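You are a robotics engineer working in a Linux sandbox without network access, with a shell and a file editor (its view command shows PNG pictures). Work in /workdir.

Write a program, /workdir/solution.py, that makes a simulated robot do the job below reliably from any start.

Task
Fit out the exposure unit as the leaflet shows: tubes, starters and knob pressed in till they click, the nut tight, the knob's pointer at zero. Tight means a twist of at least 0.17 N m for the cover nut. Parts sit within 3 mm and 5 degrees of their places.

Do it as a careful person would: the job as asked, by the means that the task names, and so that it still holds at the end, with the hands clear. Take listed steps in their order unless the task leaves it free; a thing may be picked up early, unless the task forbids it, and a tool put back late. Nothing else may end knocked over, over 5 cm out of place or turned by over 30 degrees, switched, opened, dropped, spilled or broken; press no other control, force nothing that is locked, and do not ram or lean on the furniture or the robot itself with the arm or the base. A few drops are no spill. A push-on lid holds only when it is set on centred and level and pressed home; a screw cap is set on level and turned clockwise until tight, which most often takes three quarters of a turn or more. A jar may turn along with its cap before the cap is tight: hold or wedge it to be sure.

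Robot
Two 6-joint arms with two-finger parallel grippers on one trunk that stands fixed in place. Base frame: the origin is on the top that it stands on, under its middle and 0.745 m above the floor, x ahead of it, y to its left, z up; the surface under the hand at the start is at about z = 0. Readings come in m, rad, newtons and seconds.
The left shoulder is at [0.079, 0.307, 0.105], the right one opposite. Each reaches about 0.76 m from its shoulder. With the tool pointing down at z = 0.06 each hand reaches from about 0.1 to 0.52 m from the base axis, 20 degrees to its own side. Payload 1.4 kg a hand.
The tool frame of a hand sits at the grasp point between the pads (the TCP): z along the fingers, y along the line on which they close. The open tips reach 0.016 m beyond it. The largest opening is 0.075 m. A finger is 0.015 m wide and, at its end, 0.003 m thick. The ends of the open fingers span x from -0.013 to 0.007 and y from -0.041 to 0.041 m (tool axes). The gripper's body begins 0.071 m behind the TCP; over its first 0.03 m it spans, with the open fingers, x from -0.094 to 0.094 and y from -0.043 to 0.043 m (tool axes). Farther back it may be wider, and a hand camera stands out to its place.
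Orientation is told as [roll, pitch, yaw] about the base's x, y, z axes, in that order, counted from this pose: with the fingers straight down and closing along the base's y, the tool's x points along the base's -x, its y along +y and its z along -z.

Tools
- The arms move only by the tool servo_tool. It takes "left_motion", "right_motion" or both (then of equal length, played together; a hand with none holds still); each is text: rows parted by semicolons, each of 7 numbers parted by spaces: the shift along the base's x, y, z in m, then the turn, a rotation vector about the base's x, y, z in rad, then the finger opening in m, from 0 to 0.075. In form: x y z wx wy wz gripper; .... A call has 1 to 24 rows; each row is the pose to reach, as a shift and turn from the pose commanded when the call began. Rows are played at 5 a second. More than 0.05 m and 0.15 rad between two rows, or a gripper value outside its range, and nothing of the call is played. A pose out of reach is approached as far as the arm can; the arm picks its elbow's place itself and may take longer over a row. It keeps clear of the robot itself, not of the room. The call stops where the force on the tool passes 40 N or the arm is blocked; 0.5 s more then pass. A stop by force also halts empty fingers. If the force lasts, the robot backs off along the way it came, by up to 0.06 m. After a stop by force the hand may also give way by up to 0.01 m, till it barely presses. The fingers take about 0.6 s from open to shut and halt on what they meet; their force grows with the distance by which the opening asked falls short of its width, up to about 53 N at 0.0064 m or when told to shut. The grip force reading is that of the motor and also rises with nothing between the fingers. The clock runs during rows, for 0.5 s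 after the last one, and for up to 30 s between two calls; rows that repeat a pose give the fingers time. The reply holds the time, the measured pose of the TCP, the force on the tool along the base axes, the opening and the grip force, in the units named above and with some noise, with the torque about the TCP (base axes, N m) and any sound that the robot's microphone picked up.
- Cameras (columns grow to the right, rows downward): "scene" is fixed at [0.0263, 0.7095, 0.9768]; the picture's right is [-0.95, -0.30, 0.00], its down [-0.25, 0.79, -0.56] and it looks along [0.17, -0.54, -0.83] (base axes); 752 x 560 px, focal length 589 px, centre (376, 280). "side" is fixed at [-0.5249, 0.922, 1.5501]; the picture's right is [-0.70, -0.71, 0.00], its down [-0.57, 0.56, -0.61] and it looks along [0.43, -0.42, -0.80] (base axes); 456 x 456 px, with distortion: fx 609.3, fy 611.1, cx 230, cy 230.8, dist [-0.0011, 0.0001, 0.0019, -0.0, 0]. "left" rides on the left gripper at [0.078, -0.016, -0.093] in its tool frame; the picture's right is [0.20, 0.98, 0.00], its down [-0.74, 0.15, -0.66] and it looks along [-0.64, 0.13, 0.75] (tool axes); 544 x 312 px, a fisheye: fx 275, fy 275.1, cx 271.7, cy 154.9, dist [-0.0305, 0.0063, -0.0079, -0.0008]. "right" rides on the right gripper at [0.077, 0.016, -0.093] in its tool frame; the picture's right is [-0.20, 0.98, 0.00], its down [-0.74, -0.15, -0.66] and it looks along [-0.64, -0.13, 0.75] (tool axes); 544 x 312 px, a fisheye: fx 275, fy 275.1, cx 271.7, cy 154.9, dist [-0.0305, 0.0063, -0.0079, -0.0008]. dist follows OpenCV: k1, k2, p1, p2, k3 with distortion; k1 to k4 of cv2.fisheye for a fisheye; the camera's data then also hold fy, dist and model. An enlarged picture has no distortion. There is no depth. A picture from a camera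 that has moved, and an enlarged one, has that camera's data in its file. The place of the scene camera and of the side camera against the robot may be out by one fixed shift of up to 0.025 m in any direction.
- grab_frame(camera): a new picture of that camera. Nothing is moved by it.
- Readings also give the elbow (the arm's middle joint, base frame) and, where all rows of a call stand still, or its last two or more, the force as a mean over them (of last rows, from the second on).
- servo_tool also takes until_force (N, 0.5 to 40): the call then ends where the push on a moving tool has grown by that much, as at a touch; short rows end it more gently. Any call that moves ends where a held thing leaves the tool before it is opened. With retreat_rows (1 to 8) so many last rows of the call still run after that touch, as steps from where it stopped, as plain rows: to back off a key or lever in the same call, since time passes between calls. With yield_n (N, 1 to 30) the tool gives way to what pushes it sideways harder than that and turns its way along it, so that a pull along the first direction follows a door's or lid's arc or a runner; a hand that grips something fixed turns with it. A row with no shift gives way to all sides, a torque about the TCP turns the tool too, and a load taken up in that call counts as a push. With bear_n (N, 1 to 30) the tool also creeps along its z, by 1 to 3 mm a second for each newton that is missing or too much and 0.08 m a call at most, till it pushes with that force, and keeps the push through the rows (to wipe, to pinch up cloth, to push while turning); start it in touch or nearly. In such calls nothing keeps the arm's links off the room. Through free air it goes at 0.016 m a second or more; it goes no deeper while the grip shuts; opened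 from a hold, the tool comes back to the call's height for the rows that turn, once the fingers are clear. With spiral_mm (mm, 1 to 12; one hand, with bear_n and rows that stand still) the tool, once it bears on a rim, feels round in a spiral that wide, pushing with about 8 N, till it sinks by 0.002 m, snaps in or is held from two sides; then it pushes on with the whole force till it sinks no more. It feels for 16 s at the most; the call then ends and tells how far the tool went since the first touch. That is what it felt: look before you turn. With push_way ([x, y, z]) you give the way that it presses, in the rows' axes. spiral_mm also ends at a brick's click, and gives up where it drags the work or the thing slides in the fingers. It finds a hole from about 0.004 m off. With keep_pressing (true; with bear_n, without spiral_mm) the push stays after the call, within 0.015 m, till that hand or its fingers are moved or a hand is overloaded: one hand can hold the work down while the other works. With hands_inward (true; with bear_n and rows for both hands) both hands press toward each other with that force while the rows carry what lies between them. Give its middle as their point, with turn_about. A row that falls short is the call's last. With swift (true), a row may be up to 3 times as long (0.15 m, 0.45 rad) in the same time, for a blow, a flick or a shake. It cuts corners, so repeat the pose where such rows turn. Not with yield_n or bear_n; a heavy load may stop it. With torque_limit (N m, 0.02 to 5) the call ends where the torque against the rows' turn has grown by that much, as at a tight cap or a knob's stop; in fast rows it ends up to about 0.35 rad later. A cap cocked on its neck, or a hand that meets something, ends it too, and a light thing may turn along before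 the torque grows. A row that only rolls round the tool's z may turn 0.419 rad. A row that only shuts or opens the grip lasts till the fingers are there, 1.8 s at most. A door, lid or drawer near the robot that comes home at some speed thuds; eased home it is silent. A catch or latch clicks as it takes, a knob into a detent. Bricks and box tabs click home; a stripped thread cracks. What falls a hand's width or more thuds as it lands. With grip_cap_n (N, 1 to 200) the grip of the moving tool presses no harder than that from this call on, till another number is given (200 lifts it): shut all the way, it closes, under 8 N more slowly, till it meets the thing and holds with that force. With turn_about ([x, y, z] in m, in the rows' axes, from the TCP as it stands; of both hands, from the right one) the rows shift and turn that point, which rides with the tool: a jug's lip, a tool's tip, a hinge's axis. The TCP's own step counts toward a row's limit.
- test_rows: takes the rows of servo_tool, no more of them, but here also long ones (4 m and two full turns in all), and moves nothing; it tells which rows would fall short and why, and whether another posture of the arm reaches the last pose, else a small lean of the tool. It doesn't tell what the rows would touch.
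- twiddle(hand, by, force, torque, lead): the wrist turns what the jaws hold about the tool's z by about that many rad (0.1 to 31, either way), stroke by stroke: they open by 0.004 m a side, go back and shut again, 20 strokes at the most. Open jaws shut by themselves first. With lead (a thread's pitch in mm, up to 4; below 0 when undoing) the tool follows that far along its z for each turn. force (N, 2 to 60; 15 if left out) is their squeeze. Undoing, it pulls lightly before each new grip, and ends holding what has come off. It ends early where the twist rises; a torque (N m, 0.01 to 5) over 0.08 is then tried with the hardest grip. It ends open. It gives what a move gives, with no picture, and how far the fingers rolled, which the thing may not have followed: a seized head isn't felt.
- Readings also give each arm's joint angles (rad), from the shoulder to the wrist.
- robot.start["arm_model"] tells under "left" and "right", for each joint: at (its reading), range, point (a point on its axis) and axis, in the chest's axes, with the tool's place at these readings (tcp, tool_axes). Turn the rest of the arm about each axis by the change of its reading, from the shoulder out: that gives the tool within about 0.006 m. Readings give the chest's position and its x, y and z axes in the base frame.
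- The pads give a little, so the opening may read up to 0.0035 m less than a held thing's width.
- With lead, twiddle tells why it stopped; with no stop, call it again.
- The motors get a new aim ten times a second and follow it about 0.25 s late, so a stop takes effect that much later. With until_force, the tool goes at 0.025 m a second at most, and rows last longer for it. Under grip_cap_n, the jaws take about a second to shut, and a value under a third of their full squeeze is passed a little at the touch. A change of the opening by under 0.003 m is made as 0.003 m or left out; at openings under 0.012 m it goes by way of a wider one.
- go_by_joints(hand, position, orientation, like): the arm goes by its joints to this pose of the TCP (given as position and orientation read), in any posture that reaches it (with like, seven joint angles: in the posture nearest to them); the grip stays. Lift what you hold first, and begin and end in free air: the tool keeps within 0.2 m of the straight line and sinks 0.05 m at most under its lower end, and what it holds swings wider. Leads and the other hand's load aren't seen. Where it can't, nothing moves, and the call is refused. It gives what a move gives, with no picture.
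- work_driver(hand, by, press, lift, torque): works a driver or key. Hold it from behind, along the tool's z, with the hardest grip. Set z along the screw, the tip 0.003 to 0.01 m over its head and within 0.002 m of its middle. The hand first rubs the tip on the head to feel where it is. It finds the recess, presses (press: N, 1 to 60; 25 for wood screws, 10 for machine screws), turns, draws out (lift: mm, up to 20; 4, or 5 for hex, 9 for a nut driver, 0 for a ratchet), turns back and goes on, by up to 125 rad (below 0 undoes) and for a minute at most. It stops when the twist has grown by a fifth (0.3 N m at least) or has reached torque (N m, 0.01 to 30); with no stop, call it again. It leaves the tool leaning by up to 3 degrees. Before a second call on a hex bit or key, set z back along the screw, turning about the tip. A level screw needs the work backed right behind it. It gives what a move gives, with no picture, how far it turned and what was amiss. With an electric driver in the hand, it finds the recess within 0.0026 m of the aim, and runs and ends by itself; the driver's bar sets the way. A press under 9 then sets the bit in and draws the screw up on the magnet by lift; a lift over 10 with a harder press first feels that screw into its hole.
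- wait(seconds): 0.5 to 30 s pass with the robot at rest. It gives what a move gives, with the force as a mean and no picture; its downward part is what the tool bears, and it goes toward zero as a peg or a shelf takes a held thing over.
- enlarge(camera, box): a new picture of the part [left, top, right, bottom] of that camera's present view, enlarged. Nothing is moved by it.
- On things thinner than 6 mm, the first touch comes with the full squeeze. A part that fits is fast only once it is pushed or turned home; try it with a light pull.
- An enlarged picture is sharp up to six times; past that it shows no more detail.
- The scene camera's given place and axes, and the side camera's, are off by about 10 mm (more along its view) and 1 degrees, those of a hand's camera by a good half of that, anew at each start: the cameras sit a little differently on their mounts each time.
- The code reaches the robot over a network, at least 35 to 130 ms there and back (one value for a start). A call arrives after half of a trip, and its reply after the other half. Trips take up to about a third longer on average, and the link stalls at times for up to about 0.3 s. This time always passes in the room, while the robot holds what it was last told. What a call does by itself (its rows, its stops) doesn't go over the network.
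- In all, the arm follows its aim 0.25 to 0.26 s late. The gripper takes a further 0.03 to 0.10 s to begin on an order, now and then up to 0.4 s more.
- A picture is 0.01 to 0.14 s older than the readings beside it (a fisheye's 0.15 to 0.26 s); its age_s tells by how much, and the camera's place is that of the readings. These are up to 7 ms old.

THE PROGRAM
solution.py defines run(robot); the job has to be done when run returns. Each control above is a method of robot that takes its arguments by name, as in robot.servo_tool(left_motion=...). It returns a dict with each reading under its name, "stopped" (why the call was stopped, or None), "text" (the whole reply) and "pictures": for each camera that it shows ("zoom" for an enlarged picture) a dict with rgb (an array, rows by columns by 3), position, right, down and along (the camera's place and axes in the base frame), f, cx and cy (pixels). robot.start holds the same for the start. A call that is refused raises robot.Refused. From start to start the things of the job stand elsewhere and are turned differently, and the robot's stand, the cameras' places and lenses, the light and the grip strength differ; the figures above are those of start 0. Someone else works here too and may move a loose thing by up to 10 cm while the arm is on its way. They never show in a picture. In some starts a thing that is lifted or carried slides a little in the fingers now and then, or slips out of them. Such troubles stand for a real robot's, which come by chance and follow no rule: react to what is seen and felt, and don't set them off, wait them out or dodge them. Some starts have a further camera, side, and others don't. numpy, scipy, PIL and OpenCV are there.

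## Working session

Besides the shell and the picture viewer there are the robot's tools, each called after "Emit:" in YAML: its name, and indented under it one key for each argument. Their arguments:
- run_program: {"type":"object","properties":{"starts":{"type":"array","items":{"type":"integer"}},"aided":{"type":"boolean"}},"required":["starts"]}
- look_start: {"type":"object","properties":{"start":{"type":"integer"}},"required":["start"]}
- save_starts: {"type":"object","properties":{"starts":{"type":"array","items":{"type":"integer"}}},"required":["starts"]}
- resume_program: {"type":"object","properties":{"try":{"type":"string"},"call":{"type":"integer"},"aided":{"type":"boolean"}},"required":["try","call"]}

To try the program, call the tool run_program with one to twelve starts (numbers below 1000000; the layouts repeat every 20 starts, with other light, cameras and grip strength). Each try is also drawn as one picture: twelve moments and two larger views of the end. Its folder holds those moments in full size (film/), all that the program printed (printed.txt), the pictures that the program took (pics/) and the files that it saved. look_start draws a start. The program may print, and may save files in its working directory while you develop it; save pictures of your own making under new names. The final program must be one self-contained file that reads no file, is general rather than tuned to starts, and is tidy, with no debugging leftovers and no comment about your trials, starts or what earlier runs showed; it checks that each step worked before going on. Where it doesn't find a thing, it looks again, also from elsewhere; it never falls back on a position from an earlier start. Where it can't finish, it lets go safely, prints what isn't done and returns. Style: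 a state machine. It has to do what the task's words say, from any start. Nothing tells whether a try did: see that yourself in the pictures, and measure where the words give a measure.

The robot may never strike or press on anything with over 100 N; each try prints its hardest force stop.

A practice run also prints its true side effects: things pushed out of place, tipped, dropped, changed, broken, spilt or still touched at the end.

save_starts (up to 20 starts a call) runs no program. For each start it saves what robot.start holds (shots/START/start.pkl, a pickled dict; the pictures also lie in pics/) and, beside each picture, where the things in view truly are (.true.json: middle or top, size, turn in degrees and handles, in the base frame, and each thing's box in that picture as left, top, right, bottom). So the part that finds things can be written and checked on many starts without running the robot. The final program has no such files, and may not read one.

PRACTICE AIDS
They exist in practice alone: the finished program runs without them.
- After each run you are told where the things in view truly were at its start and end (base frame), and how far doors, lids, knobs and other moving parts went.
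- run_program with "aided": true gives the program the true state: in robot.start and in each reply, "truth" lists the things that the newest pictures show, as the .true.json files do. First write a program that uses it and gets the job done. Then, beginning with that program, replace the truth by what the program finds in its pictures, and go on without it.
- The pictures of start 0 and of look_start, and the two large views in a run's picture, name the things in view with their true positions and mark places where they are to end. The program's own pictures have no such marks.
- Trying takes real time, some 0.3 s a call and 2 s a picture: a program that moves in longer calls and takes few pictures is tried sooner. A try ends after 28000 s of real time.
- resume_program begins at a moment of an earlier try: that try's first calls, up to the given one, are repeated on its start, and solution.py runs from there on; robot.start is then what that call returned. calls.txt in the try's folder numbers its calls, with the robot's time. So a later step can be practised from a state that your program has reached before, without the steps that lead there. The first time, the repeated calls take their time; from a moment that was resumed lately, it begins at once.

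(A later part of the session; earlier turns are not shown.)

```bash
cd /workdir; cat src/g_skills.py
```

```text
# ---------------------------------------------------------------- looking about

KNOWN = np.zeros((6, 6))
SIGHT = unit(np.array([0, -0.25, 1]))
ATTITUDES = combine(spins(24), np.array([pose(R=DOWN @ rot((a * DEG, b * DEG, 0))) for a in range(-30, 31, 15) for b in range(-30, 31, 15)]))
AROUND = np.r_[np.eye(3), -np.eye(3)]
NEAR = 0.42


class Part:
    """A part as far as it is known: its pose, the covariance of that, and its seat once it is in."""

    def __init__(self, kind, T, cov):
        self.kind, self.T, self.cov, self.seat = kind, T, cov, None


class Bench:
    """The two arms and the parts, and the skills to get about and to look."""

    def __init__(self, robot):
        self.robot, self.board, self.parts, self.heard = robot, pose(), [], []
        self.arms = [Arm(robot, name, self.heard) for name in ("left", "right")]

    def bodies(self, without=None):
        return [(UNIT, pose()), (TUBE_REST, self.board), *[(part.kind.shape, part.T) for part in self.parts if part is not without]]

    def other(self, arm):
        return self.arms[arm is self.arms[0]]

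    def terrain(self, arm, without=None):
        """What this arm has to keep clear of while the other one is parked."""
        other = self.other(arm)
        fixed = [(shape, self.board) for shape in (BOARD, LEAFLET, WALLS)] + [(STAND, arm.base)]
        pieces = [apply(T, P) for shape, T in fixed + self.bodies(without) for P in shape.pieces]
        limbs = (arm_points(other, other.parked)[:, None] + 0.045 * AROUND).reshape(-1, 3)
        return Terrain(pieces + [np.vstack([apply(other.tool_at(other.parked), hand_points(WIDE)[1]), limbs])])

    def travel(self, arm, goal):
        """Takes the arm to these joint angles, with the other one out of the way."""
        for mover, target in ((self.other(arm), self.other(arm).parked), (arm, goal)):
            if not np.abs(mover.links - target).max() < (0.003 if mover is arm else 0.1):
                for links in route(mover, self.terrain(mover, mover.held), target):
                    mover.go(links, 0.12 if mover.held else 0.18)

    def viewpoint(self, arm, target, distance, roll=None):
        """The cost and the joint angles of a pose from which the hand's camera has a free, steep view of the target."""
        tools = np.concatenate([ATTITUDES] * 3)
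        reach = distance * np.repeat((1, 0.85, 1.25), len(ATTITUDES))
        tools[:, :3, 3] = target - np.einsum("nij,nj->ni", tools[:, :3, :3], apply(arm.mount, reach[:, None] * SIGHT))
        terrain, links, eyes = self.terrain(arm), arm.links_for(tools), (tools @ arm.mount)[:, :3, 3]
        cost = rate(arm, terrain, tools, WIDE, 0) + 3 * np.abs(np.log(reach / distance)) - 5 * unit(eyes - target)[:, 2]
        cost += np.interp(terrain.clearance(apply_all(tools, hand_points(WIDE)[0][::9])), (0.02, 0.05), (2, 0), left=np.inf)
        cost += 0.1 * np.abs(links - arm.links).sum(1) + (0 if roll is None else 2 * np.abs(links[:, 5] - roll))
        for k in np.argsort(cost)[:60]:
            free = cast([(UNIT, pose())], eyes[k], unit(target - eyes[k])[None])[0][0] > reach[k] - 0.02
            if np.isfinite(cost[k]) and free:
                return cost[k], links[k]
        return np.inf, None

    def look_at(self, target, distance, arms=None, roll=None):
        """Points a hand's camera at the target; gives that arm, or None if neither can."""
        options = [(*self.viewpoint(arm, np.array(target), distance, roll), arm) for arm in arms or self.arms]
        _, links, arm = min(options, key=lambda option: option[0])
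        if links is None:
            return None
        self.travel(arm, links)
        self.open_wide(arm)
        return arm

    def open_wide(self, arm):
        """Gets the fingers out of the camera's view, if there is room."""
        if arm.opening < WIDE and self.terrain(arm).clearance(apply(arm.tool, hand_points(WIDE)[0])) > 0.007:
            arm.set_fingers(WIDE)

    def see(self, arm, view, shape, T, cov, others, carried=False, alike=0.55, support=0.45):
        """The pose of a shape that is expected at T, or None if the view does not show it there."""
        fit = locate(view, shape, T, arm.doubt(T, cov, carried), others)
        if fit.support < support or fit.points < 12 or likeness(view, shape, fit.T, others)[0] < alike:
            return None
        return arm.learn(view, T, cov, fit, carried)

    def see_fingers(self, arm):
        """Finds out how the camera sits on the hand."""
        view = arm.photo(apply(arm.tool, [(0, side * (arm.width / 2 + 0.012), z) for side in (-1, 1) for z in (-0.03, 0.025)]))
        view.cover = []
        return self.see(arm, view, hand_shape(arm.width, shown=2), arm.tool, KNOWN, [], carried=True, alike=0) is not None

    def see_unit(self, arm, view):
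        held = [(arm.held.kind.shape, arm.tool @ arm.grip)] if arm.held else []
        return self.see(arm, view, UNIT, pose(), KNOWN, self.bodies(arm.held)[1:] + held, alike=0) is not None

    def calibrate(self, arm):
        """Looks at the unit and the fingers from several sides."""
        seen = 0
        for roll, y in ((0, 0), (1.3, -0.08), (-1.3, -0.08), (0.6, 0.05), (-0.6, -0.04)):
            if seen < 3 and self.look_at((0, y, 0.03), 0.24, [arm], roll):
                seen += self.see_unit(arm, arm.photo())
                self.see_fingers(arm)
        if seen < 2:
            raise Trouble(f"the {arm.name} camera does not show the unit")

    def see_part(self, arm, part):
        view = arm.photo(apply(part.T, part.kind.shape.points * (1 + 0.012 / part.kind.radius)))
        T = self.see(arm, view, part.kind.shape, part.T, part.cov, self.bodies(part), support=0.33)
        if T is not None:
            part.T, part.cov = put_right(view, part.kind, T, self.bodies(part)), spread((0.0015, 0.0015, 0.0007), (1, 1, 2))
        return T is not None and part.T[:3, 0] @ T[:3, 0] > 0

    def see_held(self, arm, view):
        """Finds out how the part sits in the fingers: still as it was taken, or slid and swung between the pads."""
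        kind, tool, others = arm.held.kind, arm.tool, self.bodies(arm.held)

        def belief(T, slide, swing):
            about = lever(T[:3, 3] - apply(tool, 0.01 * EZ))
            return about @ spread((slide, 0.0003, slide), (1, swing, 1), tool[:3, :3]) @ about.T

        T = tool @ arm.taken
        cov = belief(T, 0.001, 1.5)
        fit = locate(view, kind.shape, T, arm.doubt(T, cov, True), others)
        if fit.support < 0.8:
            swings = np.linspace(-10, 10, 21) * min(0.0025 / kind.radius, 5 * DEG)
            poses = [tool @ pose(0.01 * EZ, rot(swing * EY)) @ pose(-0.01 * EZ) @ arm.taken for swing in swings]
            for _, start in search(view, kind.shape, poses, grid(0.014, 0.001, tool[:3, 0], tool[:3, 2]), 3, others, keep=3):
                wide = belief(start, 0.003, 4)
                slid = Fit([view], kind.shape, start, arm.doubt(start, wide, True), others, widths=(5, 3, 1.5, 1))
                if slid.support > max(fit.support + 0.08, 0.4) and likeness(view, kind.shape, slid.T, others)[0] > 0.55:
                    T, cov, fit, arm.taken = start, wide, slid, inv(tool) @ slid.T
        seen = fit.support > 0.25
        if seen:
            T = arm.learn(view, T, cov, fit, carried=True)
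            arm.grip = inv(arm.tool) @ T
            if kind is not COVER:
                slide = inv(T) @ put_right(view, kind, T, others)
                arm.grip, arm.taken = arm.grip @ slide, arm.taken @ slide
        return seen

    def see_pointer(self, arm, knob):
        """The angle by which the seated knob's pointer is off zero."""
        if self.see_unit(arm, arm.photo()) and self.see_part(arm, knob):
            T, view = pose(knob.T[:3, 3], yaw=yaw_of(knob.T)), arm.photo(apply(knob.T, 0.025 * AROUND))
            fit = Fit([view], Shape([POINTER]), T, spread((0.001, 0.001, 0.0001), (0.1, 0.1, 8)),
                      [(Shape(rounds=[KNOB_BODY]), T)], widths=(5, 3, 1.5, 1), spacing=3)
            if fit.support > 0.5:
                return yaw_of(fit.T)
        raise Trouble("the knob's pointer does not show")

    def missing(self):
        return [kind for kind in KINDS if sum(part.kind is kind for part in self.parts) < len(kind.seats)]

    def known(self, kind, place, within=0.016):
        return any(norm(place - part.T[:len(place), 3]) < within for part in self.parts if part.kind is kind)

    def note(self, arm, view, kind, fit):
        """Adds a part that was found, unless it is known already."""
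        T, cov = settled(kind, fit.T, view.T[:3, 3], self.terrain(arm), self.board)
        fresh = on_table(T[:3, 3]) and not self.known(kind, T[:3, 3], 0.014)
        if fresh:
            self.parts.append(Part(kind, put_right(view, kind, T, self.bodies()), cov))
        return fresh

    def scan_for_large(self, arm, view, kind, level, sure):
        """Notes the parts of a large kind that are well in sight; gives the places of those that are not."""
        doubtful = []
        while kind in self.missing() and len(doubtful) < 2:
            known = [(part.kind.shape, part.T) for part in self.parts if part.seat is None or part.kind is kind]
            view.blank_out([(LEAFLET, self.board), (STAND, arm.base), *known, *doubtful] + [(UNIT, pose())] * (level == 0))
            fit = find_large(view, kind, level, self.bodies())
            if fit is None:
                break
            if fit.shown < sure or norm(fit.T[:3, 3] - view.T[:3, 3]) > NEAR:
                doubtful.append((kind.shape, fit.T))
            elif not self.note(arm, view, kind, fit):
                break
        return [T[:2, 3] for _, T in doubtful]

    def scan_for_small(self, arm, view, kind):
        """Notes the parts of a small kind that a closer picture confirms; gives the places of the other likely spots."""
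        view.blank_out([(LEAFLET, self.board), (STAND, arm.base), *[(part.kind.shape, part.T) for part in self.parts if part.kind.mark]])
        eye, leads = view.T[:3, 3], []
        for uv in spots(view, kind.mark, 2.5e-5, 1.5e-3)[:6]:
            ray = view.rays(uv)
            level = max(eye[2] + ray[2] * cast([*self.bodies(), (BOARD, self.board)], eye, ray[None])[0][0], TABLE)
            place = view.on_level(uv, level + 0.014)
            if kind in self.missing() and on_table(place) and not self.known(kind, place):
                closer = norm(place - eye) < NEAR and arm.photo(place + 0.036 * AROUND)
                fit = closer and find_small(closer, kind, place, level, self.bodies())
                if fit:
                    self.note(arm, closer, kind, fit)
                else:
                    leads.append(place[:2])
        return leads

    def scan(self, arm, levels, sure):
        """Looks for the missing parts from where the arm is; gives the places that deserve a closer look."""
        view, leads = arm.photo(), []
        for kind in reversed(self.missing()):
            if kind.mark:
                leads += [(kind, place) for place in self.scan_for_small(arm, view, kind)]
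            else:
                leads += [(kind, place) for level in levels for place in self.scan_for_large(arm, view, kind, level, sure)]
        return leads


# ---------------------------------------------------------------- handling

TIGHT = 0.33  # N m as read; the wrist's friction makes up about 0.06 of it
LIGHT = 25  # N; a grip that slips before it can do harm


class Hands(Bench):
    """The skills to take parts and to fit them."""

    def grasp(self, part, move, trusting):
        """Comes down on the part, aiming by eye on the way, and shuts the fingers on it."""
        arm, kind = move.arm, part.kind

        def tool(height):
            return raised(kind.nearest(part.T, move.start) @ move.grip, height)

        self.travel(arm, arm.links_for(tool(0.05)))
        self.open_wide(arm)
        for height in (0.02, 0.0):
            if not self.see_part(arm, part) and not trusting:
                raise Trouble(f"the {kind.name} is not where it was")
            if height:
                arm.set_fingers(move.width + SPARE)
            arm.slide(tool(height))
        arm.home_in(tool(0), apply(tool(0), EZ * 0.01), np.array([0.0013, 0.0013, 0.001, 0.03, 0.03, 0.03]))
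        off = gap(inv(tool(0)) @ arm.tool, pose()) * (1, 0, 1, 0, 1, 0)
        self.pinch(arm, kind, move.width)
        arm.held, arm.grip = part, inv(move.grip @ pose(off[:3], rot(off[3:])))
        arm.taken = arm.grip

    @staticmethod
    def pinch(arm, kind, width, squeeze=200):
        arm.set_fingers(0, squeeze)
        if not -0.004 < arm.width - width < 0.003:
            raise Trouble(f"the fingers missed the {kind.name}")

    def check_hold(self, arm, move, points=np.zeros((0, 3))):
        """Makes sure that the part is still held, and how; the picture takes in the points as well."""
        kind = arm.held.kind
        view = arm.photo(np.vstack([apply(arm.tool @ arm.grip, kind.shape.points * (1 + 0.008 / kind.radius)), points]))
        if len(points):
            self.see_unit(arm, view)
        if arm.width < move.width - 0.004 or not self.see_held(arm, view) and kind.weight < 1:
            raise Trouble(f"the {kind.name} has slipped in the fingers")

    def let_go(self, arm):
        """Opens the hand and lifts it clear."""
        part, arm.held = arm.held, None
        if part:
            part.T, part.cov = arm.tool @ arm.grip, spread((0.003, 0.003, 0.002), 4)
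        arm.bear()
        arm.relax()
        arm.set_fingers(min(arm.width + SPARE, WIDE) if arm.opening == 0 else arm.opening)
        arm.go(lifted(arm, arm.links, 0.045), 0.06)

    def put_down(self, arm, T):
        part, kind = arm.held, arm.held.kind
        self.travel(arm, arm.links_for(raised(T, 0.03) @ inv(arm.grip)))
        self.see_held(arm, arm.photo(apply(arm.tool @ arm.grip, kind.shape.points * 1.4)))
        T = kind.nearest(T, arm.tool @ arm.grip)
        arm.slide(raised(T, 0.006) @ inv(arm.grip))
        arm.grope([raised(T, -0.002) @ inv(arm.grip)])
        self.let_go(arm)
        R = turn_onto(T[:3, 2], EZ) @ T[:3, :3] if T[2, 2] > 0.8 else T[:3, :3]
        part.T = kind.resting(R, *part.T[:2, 3], apply(T, kind.shape.points)[:, 2].min())
        part.cov = spread((0.004, 0.004, 0.0007), (1, 1, 4))

    def put_away(self, arm, origin):
        """Puts the held part on free ground or back where it came from, or else straight down; one that is fast stays."""
        kind, terrain = arm.held.kind, self.terrain(arm, arm.held)
        arm.bear()
        arm.relax()
        higher = lifted(arm, arm.links, 0.02)
        arm.go(higher, 0.04)
        if arm.tool[2, 3] < arm.tool_at(higher)[2, 3] - 0.012:
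            return self.let_go(arm)
        sites, cost = rest_sites(terrain, kind, 3000)
        sites, cost = combine(np.array([origin, *sites]), kind.turns), np.repeat([2 if kind.mark else -5, *cost], len(kind.turns))
        cost = cost + rate(arm, terrain, sites @ inv(arm.grip), arm.width + SPARE, 0.03)
        cost += 4 * norm(sites[:, :3, 3] - arm.tool[:3, 3], axis=1)
        try:
            if np.isfinite(cost.min()):
                return self.put_down(arm, sites[cost.argmin()])
        except Trouble as trouble:
            print(f"Setback: {trouble}.")
        if arm.held and arm.width > 0.002:
            below = np.vstack([apply(arm.grip, kind.cloud), *hand_points(arm.width)])
            arm.go(lifted(arm, arm.links, -max(terrain.headroom(apply(arm.tool, below), [0])[0], 0)), 0.04)
        self.let_go(arm)

    def offset(self, arm, seat):
        """How far the held part is from its seat."""
        now = arm.tool @ arm.grip
        return gap(now, arm.held.kind.nearest(seat, now))

    def past_rims(self, arm, seat):
        """The poses by which one side of the held part dips past each rim and slides to the wall, and the other follows."""
        kind, poses = arm.held.kind, []
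        extent = np.abs(kind.shape.points @ seat[:3, :3].T).max(0)
        for height, axes, dip, leeway in kind.guides:
            side = axes * np.where(apply(arm.tool, arm.grip[:3, 3]) > arm.tool[:3, 3], 1, -1)
            tilt = np.cross(EZ, side * dip / extent)
            steps = [(height + dip * axes.sum() + 0.003, -leeway, tilt), (height, -leeway, tilt), (height, leeway + 0.002, tilt),
                     (max(height - dip, kind.drop), leeway + 0.002, 0 * tilt)]
            poses += [moved(seat, z * EZ + shift * side, turn) for z, shift, turn in steps]
        return poses

    def into_round(self, arm, seat, whim):
        """The poses by which the held part, leaning, hooks the rim of a round fit, slides till that centres it, and rights itself."""
        kind, terrain, options = arm.held.kind, self.terrain(arm, arm.held), []
        foot = pose(kind.shape.lo[2] * EZ)
        leans, before, past, deep = ((12, 7, 0), -0.003, 0.006, 0.003) if kind.peg else ((20, 13, 7), -0.0015, 0.008, 0.007)
        for way, most in itertools.product(spins(12)[:, :3, 0], leans):
            lean = min(most * DEG, 0.008 / (kind.shape.points @ seat[:3, :3].T @ way).max())
            tilt, onward = lean * np.cross(EZ, way), way if kind.peg else -way
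            steps = [(0.005, before, tilt), (-deep, before, tilt), (-deep - 0.0005, past, tilt), (-deep - 0.0015, 0.6 * past, 0 * tilt),
                     (-0.007, 0.001, 0 * tilt)]
            poses = np.array([moved(seat @ foot, (kind.entry + z) * EZ + shift * onward, turn) for z, shift, turn in steps]) @ inv(foot)
            cost = rate(arm, terrain, poses[:3] @ inv(arm.grip), arm.width, 0).max()
            options.append((min(cost, 50) - 25 * lean + whim * CHANCE.random(), list(poses)))
        return min(options, key=lambda option: option[0])[1]

    def insert(self, move, whim):
        """Lowers the held part into its seat; gives the height at which it came to rest."""
        arm, kind = move.arm, move.arm.held.kind
        seat = raised(move.end, -kind.drop)
        corners = (apply(seat, kind.shape.points)[::7, None] + 0.025 * AROUND).reshape(-1, 3)
        self.travel(arm, arm.links_for(raised(seat, kind.lift) @ inv(arm.grip)))
        if not self.see_unit(arm, arm.photo()) and kind not in (REFLECTOR, PANE):
            raise Trouble("the unit is not where it was")
        self.check_hold(arm, move, corners)
        seat = kind.nearest(seat, arm.tool @ arm.grip)
        poses = self.past_rims(arm, seat) if kind.guides else self.into_round(arm, seat, whim)
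        arm.slide(poses[0] @ inv(arm.grip))
        self.check_hold(arm, move, corners)
        if not kind.guides:
            turn = 0.0008 / max(kind.radius, 0.02)
            tolerance = np.array([0.001, 0.001, 0.002, 2 * turn, 2 * turn, 0.1 if kind.round else turn])
            arm.home_in(poses[0] @ inv(arm.grip), apply(poses[0], kind.shape.lo[2] * EZ), tolerance)
        arm.grope([T @ inv(arm.grip) for T in [*poses[1:], raised(seat, kind.drop - 0.0015)]])
        if kind.home < self.offset(arm, seat)[2] < kind.entry - 0.003:
            self.jiggle(arm, seat)
        for each in self.arms:
            each.allow_for_drift()
        return self.offset(arm, seat)[2]

    def jiggle(self, arm, seat):
        """Works a part that hangs on an edge round in a small circle."""
        kind = arm.held.kind
        turn = min(0.002 / kind.radius, 2 * DEG)
        ring = [moved(seat, (0.003 * np.cos(a), 0.003 * np.sin(a), kind.drop), turn * np.sin(2.5 * a) * EZ) for a in np.linspace(0, 4 * np.pi, 17)]
        arm.grope([T @ inv(arm.grip) for T in [*ring, raised(seat, kind.drop - 0.0015)]])

    def clicked(self):
        """Whether a catch has been heard to take, and not to let go again."""
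        catches = [sound for sound in self.heard if sound in ("snap", "click", "pop")]
        return bool(catches) and catches[-1] != "pop"

    def press_home(self, arm):
        """Presses the held part down until it clicks, and a little more."""
        for force in (12, 18, 23, 28, 32):
            done = self.clicked()
            arm.push(force)
            if done and force > 15:
                break
        arm.push(0)

    def turning_arc(self, part, seat):
        """The arm and its tool poses, five degrees apart, for the best clockwise stroke round a part in its seat."""
        options, round_about = [], combine(seat[None], spins(72)[::-1])
        for arm in self.arms:
            terrain = self.terrain(arm, part)
            for tilt in TILTS[2:-2]:
                tools = round_about @ grips([0.004 * EZ], EY, -EZ, [tilt], 0.006)[0]
                cost = rate(arm, terrain, tools, part.kind.widths[0] + SPARE, 0.02)
                for first, count in itertools.product(range(72), (7, 13, 19, 25, 31)):
                    k = (first + np.arange(count)) % 72
                    options.append((cost[k].max() + cost[k].mean() + abs(tilt) / 16 + 60 / count, arm, tools[k]))
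        cost, arm, tools = min(options, key=lambda option: option[0])
        if not np.isfinite(cost):
            raise Trouble(f"no way was found to turn the {part.kind.name}")
        return arm, tools

    def come_round(self, arm, part, tool):
        """Brings the open fingers down on either side of a seated round part."""
        self.travel(arm, arm.links_for(raised(tool, 0.03)))
        arm.set_fingers(part.kind.widths[0] + SPARE)
        if not self.see_unit(arm, arm.photo()):
            raise Trouble("the unit is not where it was")
        arm.slide(tool)
        arm.home_in(tool, apply(tool, EZ * 0.01), np.array([0.0015, 0.0015, 0.002, 0.03, 0.03, 0.05]))

    def run_down(self, arm, tools):
        """One stroke on the nut with a light grip, and the way back; tells whether the nut has begun to bite."""
        self.pinch(arm, NUT, NUT.widths[0], LIGHT)
        arm.follow(arm.links_for(raised(tools[1:], -0.002)), free=False)
        bites = arm.twist > 0.115
        arm.set_fingers(NUT.widths[0] + SPARE, LIGHT)
        arm.follow(arm.links_for(tools[::-1]))
        return bites

    def pull_tight(self, arm, tools):
        """Turns the nut step by step with the hardest grip; tells whether the twist has shown it to be tight."""
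        self.pinch(arm, NUT, NUT.widths[0])
        links, twists = arm.links_for(tools), [0.0]
        for before, after in zip(links, links[1:]):
            arm.follow([after], free=False, start=before)
            twists.append(arm.twist)
            if min(twists[-2:]) > TIGHT:
                return True
        arm.set_fingers(NUT.widths[0] + SPARE)
        arm.follow(links[::-1])
        return False
```

```bash
cd /workdir; cat src/devtail.py ck.py expE.py; cat ed.py mont.py
```

```text
# ======================= dev only
import pickle, time, traceback
from PIL import Image
np.set_printoptions(precision=4, suppress=True, linewidth=200)
LOG = open('log.txt', 'w'); STATE = dict(n=0, k=0, truth=None, t=0)
def log(*a): print('[%d]' % STATE['n'], *a, file=LOG, flush=True)
def mm(v): return '(' + ' '.join('%.1f' % (x * 1000) for x in np.ravel(v)) + ')'
def e6(v): return mm(v[:3]) + '(' + ' '.join('%.1f' % (x / DEG) for x in v[3:]) + ')'
NAMES = {'reflector': REFLECTOR, 'ultraviolet tube': TUBE, 'lamp starter': STARTER, 'timer cover': COVER, 'cover nut': NUT, 'timer knob': KNOB, 'framed pane': PANE}
class Spy:
    def __init__(s, robot): s.robot = robot; s.start = robot.start; s.Refused = robot.Refused
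    def __getattr__(s, name):
        def f(**kw):
            STATE['n'] += 1
            try: r = getattr(s.robot, name)(**kw)
            except s.robot.Refused as e: log('REFUSED', name, e); raise
            if r.get('truth'): STATE['truth'] = r['truth']
            STATE['t'] = r.get('t', STATE['t'])
            extra = [l for l in r['text'].split('\n') if l.strip() and not l.startswith(('t:', 'left_', 'right_', 'chest', 'left joints', 'right joints', 'stops so far'))]
            if name not in ('enlarge', 'grab_frame') and (extra or r['stopped']): log('  TEXT', name, {k: v for k, v in kw.items() if 'motion' not in k}, r['stopped'], extra)
            return r
        return f
def overlay(view, bodies, others=()):
    im = view.rgb.copy()
    for sh, T, col in bodies:
        o = Outline(view, sh, T, others, 4)
        for u, v in view.project(apply(T, o.P)): cv2.circle(im, (int(round(u)), int(round(v))), 0, col, -1)
    return im
_locate = locate
def locate(view, shape, T, cov, others=(), **kw):
    t0 = time.process_time(); fit = _locate(view, shape, T, cov, others, **kw)
    name = 'unit' if shape is UNIT else next((k.name.replace(' ', '') for k in KINDS if k.shape is shape), 'hand')
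    STATE['k'] += 1; tag = 'f%04d_%03d_%s' % (STATE['n'], STATE['k'], name)
    log('  fit', tag, 'sup %.2f n %d' % (fit.support, fit.points), 'moved', e6(gap(fit.T, T)), 'pri', mm(np.sqrt(np.diag(cov))[:3]), 'post', mm(np.sqrt(np.diag(fit.cov))[:3]))
    Image.fromarray(overlay(view, [(shape, fit.T, (255, 0, 255))], others)).save(tag + '.jpg', quality=88)
    return fit
_marks = put_right
def put_right(view, kind, T, others):
    T2 = _marks(view, kind, T, others)
    if not np.allclose(T, T2): log('  MARKS', kind.name, e6(gap(T2, T)))
    return T2
_home = Arm.home_in
def home_in(self, T, point, tol, **kw):
    n0 = STATE['n']; e0 = lever(point - T[:3, 3]) @ gap(T, self.tool); w = _home(self, T, point, tol, **kw)
    log('  home', self.name, e6(e0), '->', e6(lever(point - T[:3, 3]) @ gap(T, self.tool)), 'in', STATE['n'] - n0); return w
Arm.home_in = home_in
_slide = Arm.slide
def slide(self, T, *a, **kw):
    d = gap(T, self.tool)
    try: return _slide(self, T, *a, **kw)
    finally: log('  slide', self.name, e6(d), 'left', e6(gap(T, self.tool)), 'F', self.force)
Arm.slide = slide
_fingers = Arm.set_fingers
def set_fingers(self, *a, **kw):
    T = self.tool; r = _fingers(self, *a, **kw); log('  fingers', self.name, a, 'width %.4f' % self.width, r[self.name + '_grip_force'], 'moved', e6(gap(self.tool, T))); return r
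Arm.set_fingers = set_fingers
TRACE = []
_call = Arm.call
def call(self, control, **kw):
    e = dict(n=STATE['n'] + 1, name=self.name, control=control, kw=kw, aim0=self.aim.copy(), brace0=self.brace.copy(), q0=self.q.copy(), load=self.load.copy(), held=self.held and self.held.kind.name)
    r = _call(self, control, **kw); e.update(q=self.q.copy(), force=self.force, stopped=r['stopped'], text=r['text']); TRACE.append(e); return r
Arm.call = call
def true_parts(things, U):
    out = []
    for t in things:
        k = NAMES.get(t['name'])
        if not k: continue
        c = np.array(t['centre']) - U; y = np.radians(t['yaw'])
        if k is TUBE: R = rot(EZ * y) @ LYING
        elif k in (STARTER, NUT) and t['tilt'] > 45: R = rot(EZ * (y - np.pi / 2)) @ LYING
        else: R = rot(EZ * (y + np.pi / 2))
        out.append(Part(k, pose(c, R), spread((0.003, 0.003, 0.0007), (1, 1, 4))))
    return out
def nearest_truth(part, T, U):
    c = [t for t in STATE['truth'] or [] if NAMES.get(t['name']) is part.kind]
    if not c: return 'no truth'
    t = min(c, key=lambda t: norm(np.array(t['centre']) - U - T[:3, 3]))
    return 'truth-est %s yaw %s tilt %s' % (mm(np.array(t['centre']) - U - T[:3, 3]), t['yaw'], t['tilt'])

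def traced(cls, name, after=None):
    f = getattr(cls, name)
    def g(self, *a, **kw):
        r = f(self, *a, **kw)
        after(self, r, *a, **kw); return r
    setattr(cls, name, g)
def truth_all(): return STATE['truth'] or []
def tru(self, part, T=None):
    if 'U' not in STATE: return ''
    u = [t for t in truth_all() if t['name'] == 'exposure unit']
    if u: STATE['U'] = np.array(u[0]['centre']) * (1, 1, 0) + (0, 0, 0.009)
    return nearest_truth(part, part.T if T is None else T, STATE['U']) + (' uyaw %s' % u[0]['yaw'] if u and u[0]['yaw'] != -90 else '')
def held_off(a):
    j = STATE['job']
    if not (a.held and j.move and j.move.seat is not None): return ''
    return e6(j.offset(a, raised(j.move.end, -a.held.kind.drop)))
traced(Arm, 'grope', lambda a, r, *_: log('  GROPE', held_off(a), 'F', a.force))
traced(Arm, 'push', lambda a, r, f: log('  PUSH', f, held_off(a), 'F', a.force))
traced(Hands, 'check_hold', lambda j, r, a, *_: log('  HOLD', held_off(a), 'grip', e6(gap(inv(j.move.grip @ a.grip), pose())), tru(j, a.held, a.tool @ a.grip)))
traced(Bench, 'note', lambda j, r, a, v, k, fit: r and log(' NOTE', k.name, mm(j.parts[-1].T[:3, 3]), 'up %.2f' % j.parts[-1].T[2, 2], 'sup %.2f shown %.2f' % (fit.support, fit.shown), tru(j, j.parts[-1])))
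traced(Bench, 'scan', lambda j, r, *a, **k: r and log('  LEADS', [(k.name, mm(p)) for k, p in r]))
traced(Bench, 'look_at', lambda j, r, t, *a, **k: log(' LOOK', mm(t), r and r.name))
traced(Hands, 'run_down', lambda j, r, a, t: log('  STROKE', r, len(t), [x for x in TWISTS[-4:]]))
traced(Hands, 'pull_tight', lambda j, r, a, t: log('  PULL', r, TWISTS[-12:]))
traced(Bench, 'see_pointer', lambda j, r, a, k: log('  POINTER %.1f' % (r / DEG), tru(j, k)))
TWISTS = []
traced(Arm, 'follow', lambda a, r, *_, **k: TWISTS.append(a.twist))
def state_log(name):
    f = getattr(Job, name)
    def g(self):
        STATE['job'] = self; m = self.move
        log('STATE', name, 't %.0f cpu %.0f' % (STATE['t'], time.process_time()), *([self.part.kind.name, m.arm.name, 'cost %.1f' % m.cost, mm(m.start[:3, 3]), '->', mm(m.end[:3, 3]), 'grip', mm(m.grip[:3, 3]), 'z', (m.end @ m.grip)[:3, 2]] if name == 'fetch' else []))
        if name in ('choose', 'tighten', 'seat', 'check', 'dial', 'finish'): save_ck(self, name)
        try: r = f(self)
        except Exception as e:
            log('TROUBLE', repr(e))
            if not isinstance(e, (Trouble, self.robot.Refused)): log(traceback.format_exc())
            raise
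        finally:
            if name == 'check': log(' RESULT', self.part.kind.name, tru(self, self.part))
        return r
    setattr(Job, name, g)
for _n in ('set_up', 'survey', 'choose', 'fetch', 'shift', 'seat', 'press', 'tighten', 'dial', 'release', 'check', 'recover', 'take_bearings', 'finish'): state_log(_n)
SHARED = {('kind', i): k for i, k in enumerate(KINDS)}
SHARED.update({('seat', i, j): x for i, k in enumerate(KINDS) for j, x in enumerate(k.seats)})
IDS = {id(v): k for k, v in SHARED.items()}
def save_ck(job, name):
    class P(pickle.Pickler):
        def persistent_id(s, o):
            if isinstance(o, Spy): return ('robot',)
            if isinstance(o, type) and o.__name__ in ('Arm', 'Part', 'Move', 'View', 'Linkage', 'Job'): return ('cls', o.__name__)
            return IDS.get(id(o))
    for a in job.arms: a.lens.rgb = a.lens.channels = a.lens.open = None
    with open('ck_%04d_%s.pkl' % (STATE['n'], name), 'wb') as f: P(f).dump((job, name, {k: STATE[k] for k in ('n', 'k', 'U', 't') if k in STATE}))
def load_ck(path, robot):
    class U(pickle.Unpickler):
        def persistent_load(s, k): return robot if k == ('robot',) else globals()[k[1]] if k[0] == 'cls' else SHARED[k]
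    return U(open(path, 'rb')).load()
RESUME = None
def run(robot):
    import resource, glob
    spy = Spy(robot)
    if RESUME:
        t = robot.start['t']; job = None
        for path in RESUME:
            j, name, st = load_ck(path, spy)
            if job is None or abs(st['t'] - t) < abs(STATE['t'] - t): job, first = j, name; STATE.update(st)
        log('RESUMED', first, STATE['t'], t); job.run(getattr(job, first))
    else:
        th = robot.start.get('truth')
        if th: STATE['U'] = np.array([t for t in th if t['name'] == 'exposure unit'][0]['centre']) * (1, 1, 0) + (0, 0, 0.009)
        job = Job(spy); job.run(job.set_up)
    pickle.dump(TRACE, open('trace.pkl', 'wb'))
    print('calls', STATE['n'], 't %.0f cpu %.0f mem %d' % (STATE['t'], time.process_time(), resource.getrusage(0).ru_maxrss / 1000))
# offline: load a checkpoint with the present sources
import pickle, sys, glob, json, time, os
exec(''.join(open(f).read()+'\n\n' for f in sorted(glob.glob('/workdir/src/[a-z]_*.py'))))
from PIL import Image
np.set_printoptions(precision=4, suppress=True, linewidth=200)
SHARED = {('kind', i): k for i, k in enumerate(KINDS)}
SHARED.update({('seat', i, j): x for i, k in enumerate(KINDS) for j, x in enumerate(k.seats)})
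def load_ck(path, robot=None):
    class U(pickle.Unpickler):
        def persistent_load(s, k): return robot if k == ('robot',) else globals()[k[1]] if k[0] == 'cls' else SHARED[k]
    return U(open(path, 'rb')).load()
def pic(f,g=1.0):
    d=json.load(open(f[:-4]+'.json')); d['rgb']=np.array(Image.open(f).convert('RGB')); return View(d,g)
class _R: pass
def gains_of(run,name,memo={}):
    if (run,name) not in memo:
        r=_R(); r.start=pickle.load(open('/workdir/shots/%d/start.pkl'%int(run.split('start')[-1]),'rb')); memo[run,name]=Arm(r,name,[]).gains
    return memo[run,name]
def frames(run,last=10**9):
    return [k+1 for k,l in enumerate([l.split() for l in open(f'{run}/calls.txt') if l[0].isdigit()]) if l[3]=='grab_frame' and k<last]
def overlay(view, bodies, others=(), r=0):
    im = view.rgb.copy()
    for sh, T, col in bodies:
        o = Outline(view, sh, T, others, 4)
        for u, v in view.project(apply(T, o.P)): cv2.circle(im, (int(round(u)), int(round(v))), r, col, -1)
    return im
def view_at(run, n, job):
    """the grab_frame picture of call n with the calibration of job"""
    calls=[l.split() for l in open(f'{run}/calls.txt') if l[0].isdigit()]
    k=sum(c[3]=='grab_frame' for c in calls[:n]); assert calls[n-1][3]=='grab_frame', calls[n-1]
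    files=sorted([f for f in glob.glob(f'{run}/pics/*.png') if f.endswith(('left.png','right.png')) and not os.path.basename(f).startswith('000')],key=lambda f:int(os.path.basename(f).split('_')[0]))
    f=files[k-1]; a=job.arms[f.endswith('right.png')]
    tr=[e for e in pickle.load(open(f'{run}/trace.pkl','rb')) if e['name']==a.name]
    e=[e for e in tr if e['n']<n][-1]; nx=[e for e in tr if e['n']>n]
    a.q=e['q']; a.aim=nx[0]['aim0'] if nx else a.q.copy(); a.load=e['load']; a.width=float(re.search(a.name+r'_grip_width: (\S+)',e['text']).group(1))
    v=pic(f,a.gains if hasattr(a,"gains") else gains_of(run,a.name)); v.T=a.lens.T=a.tool@a.mount; v.cover=[(hand_shape(a.width,slack=0.001),a.tool)]
    return a,v
RESUME = ['/workdir/runs/011_start3/ck_0672_finish.pkl']
def finish(self):
    part = [p for p in self.parts if p.kind is KNOB][0]; seat = KNOB.seats[0]
    arm, tools = self.turning_arc(part, seat)
    mid = tools[len(tools) // 2]
    log('ARC', arm.name, len(tools), 'z', mid[:3, 2])
    self.travel(arm, arm.links_for(raised(mid, 0.03)))
    def tr(tag):
        v = arm.photo(apply(seat, KNOB.shape.points * 1.6)); pickle.dump((v.rgb, v.T, v.f, v.c, v.cover[0][1], arm.width), open('knob_%d.pkl' % STATE['n'], 'wb'))
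        log('KNOB', tag, [(t['centre'], t['yaw'], t['tilt']) for t in truth_all() if t['name'] in ('timer knob', 'exposure unit')])
    self.see_unit(arm, arm.photo()); tr('before')
    arm.set_fingers(0.042); arm.slide(mid); tr('low')
    arm.set_fingers(0, 14)
    at = arm.links
    for a in (3, 6, 9, 12, 9, 6, 3):
        T = seat @ pose(yaw=a * DEG) @ inv(seat) @ mid
        arm.follow(arm.links_for(T[None]), free=False)
        log('  turn', a, 'yaw %.1f' % (gap(arm.tool, mid)[5] / DEG), 'twist %.2f' % arm.twist, 'F', arm.force); tr(a)
    arm.relax(); arm.set_fingers(0.042); arm.go(lifted(arm, arm.links, 0.045), 0.06); tr('after')
Job.finish = finish
def sub(f,a,b):
    f='/workdir/src/'+f; s=open(f).read(); assert s.count(a)==1,(f,s.count(a),a); open(f,'w').write(s.replace(a,b))
def between(f,a,b,new):
    f='/workdir/src/'+f; s=open(f).read(); i=s.index(a); j=s.index(b,i) if b else len(s); open(f,'w').write(s[:i]+new+s[j:])
import sys
from PIL import Image, ImageDraw
def mont(files, out, cols=2, scale=1.0, label=True):
    ims=[Image.open(f).convert('RGB') for f in files]
    ims=[i.resize((int(i.width*scale),int(i.height*scale)),Image.LANCZOS) for i in ims]
    w=max(i.width for i in ims); h=max(i.height for i in ims)
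    rows=(len(ims)+cols-1)//cols
    M=Image.new('RGB',(w*cols,h*rows))
    for k,i in enumerate(ims):
        M.paste(i,((k%cols)*w,(k//cols)*h))
        if label: ImageDraw.Draw(M).text(((k%cols)*w+3,(k//cols)*h+3),files[k].split('/')[-1],fill=(255,255,0))
    M.save(out)
if __name__=='__main__':
    mont(sys.argv[4:],sys.argv[1],int(sys.argv[2]),float(sys.argv[3]))
```

```bash
cd /workdir; cp -r src /tmp/src_ctx9; for r in runs/015_*; do echo == $r; grep -c "MARKS tube" $r/log.txt; grep -E "TROUBLE" $r/log.txt | cut -c1-110 | tr '\n' ';' | sed 's/TROUBLE Trouble//g'; echo; done
```

```text
== runs/015_start45
23
[152] ('the tube does not go in');[231] ('something holds the left hand back');[260] ('the tube is not where it was');[310] ('the tube does not go in');[321] ('no way was found to grip the tube');[356] ('something holds the left hand back');[384] ('something is under the left hand');[432] ('no way was found to grip the tube');[479] ('the fingers missed the tube');[519] ('no way was found to grip the tube');
== runs/015_start48
0
[77] ('the right arm cannot reach there');[111] ('the right arm has no free way');[140] ('the right arm has no free way');[173] ('the right arm has no free way');[200] ('the right arm has no free way');[227] ('the right arm has no free way');[252] ('the right arm has no free way');[277] ('the right arm has no free way');[302] ('the right arm has no free way');[328] ('the right arm has no free way');
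== runs/015_start49
5
[66] ('the reflector is not where it was');[171] ('the tube does not go in');[224] ('the tube is not where it was');[298] ('the tube does not go in');[697] ('no way was found to grip the knob');
== runs/015_start50
27
[63] ('the reflector is not where it was');[128] ('something holds the left hand back');[153] ('the tube is not where it was');[175] ('something holds the left hand back');[279] ('something holds the left hand back');[305] ('the tube is not where it was');[323] ('the tube is not where it was');[350] ('something holds the left hand back');[410] ('something holds the left hand back');[461] ('something holds the left hand back');[529] ('the tube does not go in');
== runs/015_start51
16
[214] ('the tube does not go in');[274] ('the tube does not go in');[326] ('something holds the left hand back');[500] ('the starter is not where it was');[514] ('something holds the left hand back');[532] ('something holds the left hand back');[539] ('the unit was not found');[540] ('the left arm was stopped: stopped in row 9 (left hand): the force on the tool passed it;[557] ('something holds the left hand back');[574] ('something holds the left hand back');[588] ('the starter is not where it was');[599] ('the starter is not where it was');[612] ('something holds the left hand back');
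== runs/015_start53
2
[158] ('the tube does not go in');
== runs/015_start54
19
[121] ('the tube does not go in');[217] ('something holds the left hand back');[265] ('something holds the left hand back');[347] ('the tube does not go in');
== runs/015_start56
3

== runs/015_start57
12
[67] ('the right arm was stopped: stopped in row 6 (right hand): the held thing left the tool; ;[108] ('the left arm was stopped: stopped in row 6 (left hand): the held thing left the tool; t;[204] ('something holds the left hand back');[288] ('something holds the left hand back');[367] ('something holds the left hand back');[604] ('the starter is not where it was');
== runs/015_start58
27
[105] ('something holds the left hand back');[151] ('the tube does not go in');[212] ('something holds the left hand back');[230] ('no way was found to grip the tube');[242] ('something is under the left hand');[271] ('something holds the left hand back');[298] ('something is under the left hand');[353] ('no way was found to grip the tube');[397] ('the tube does not go in');[416] ('no way was found to grip the tube');
```

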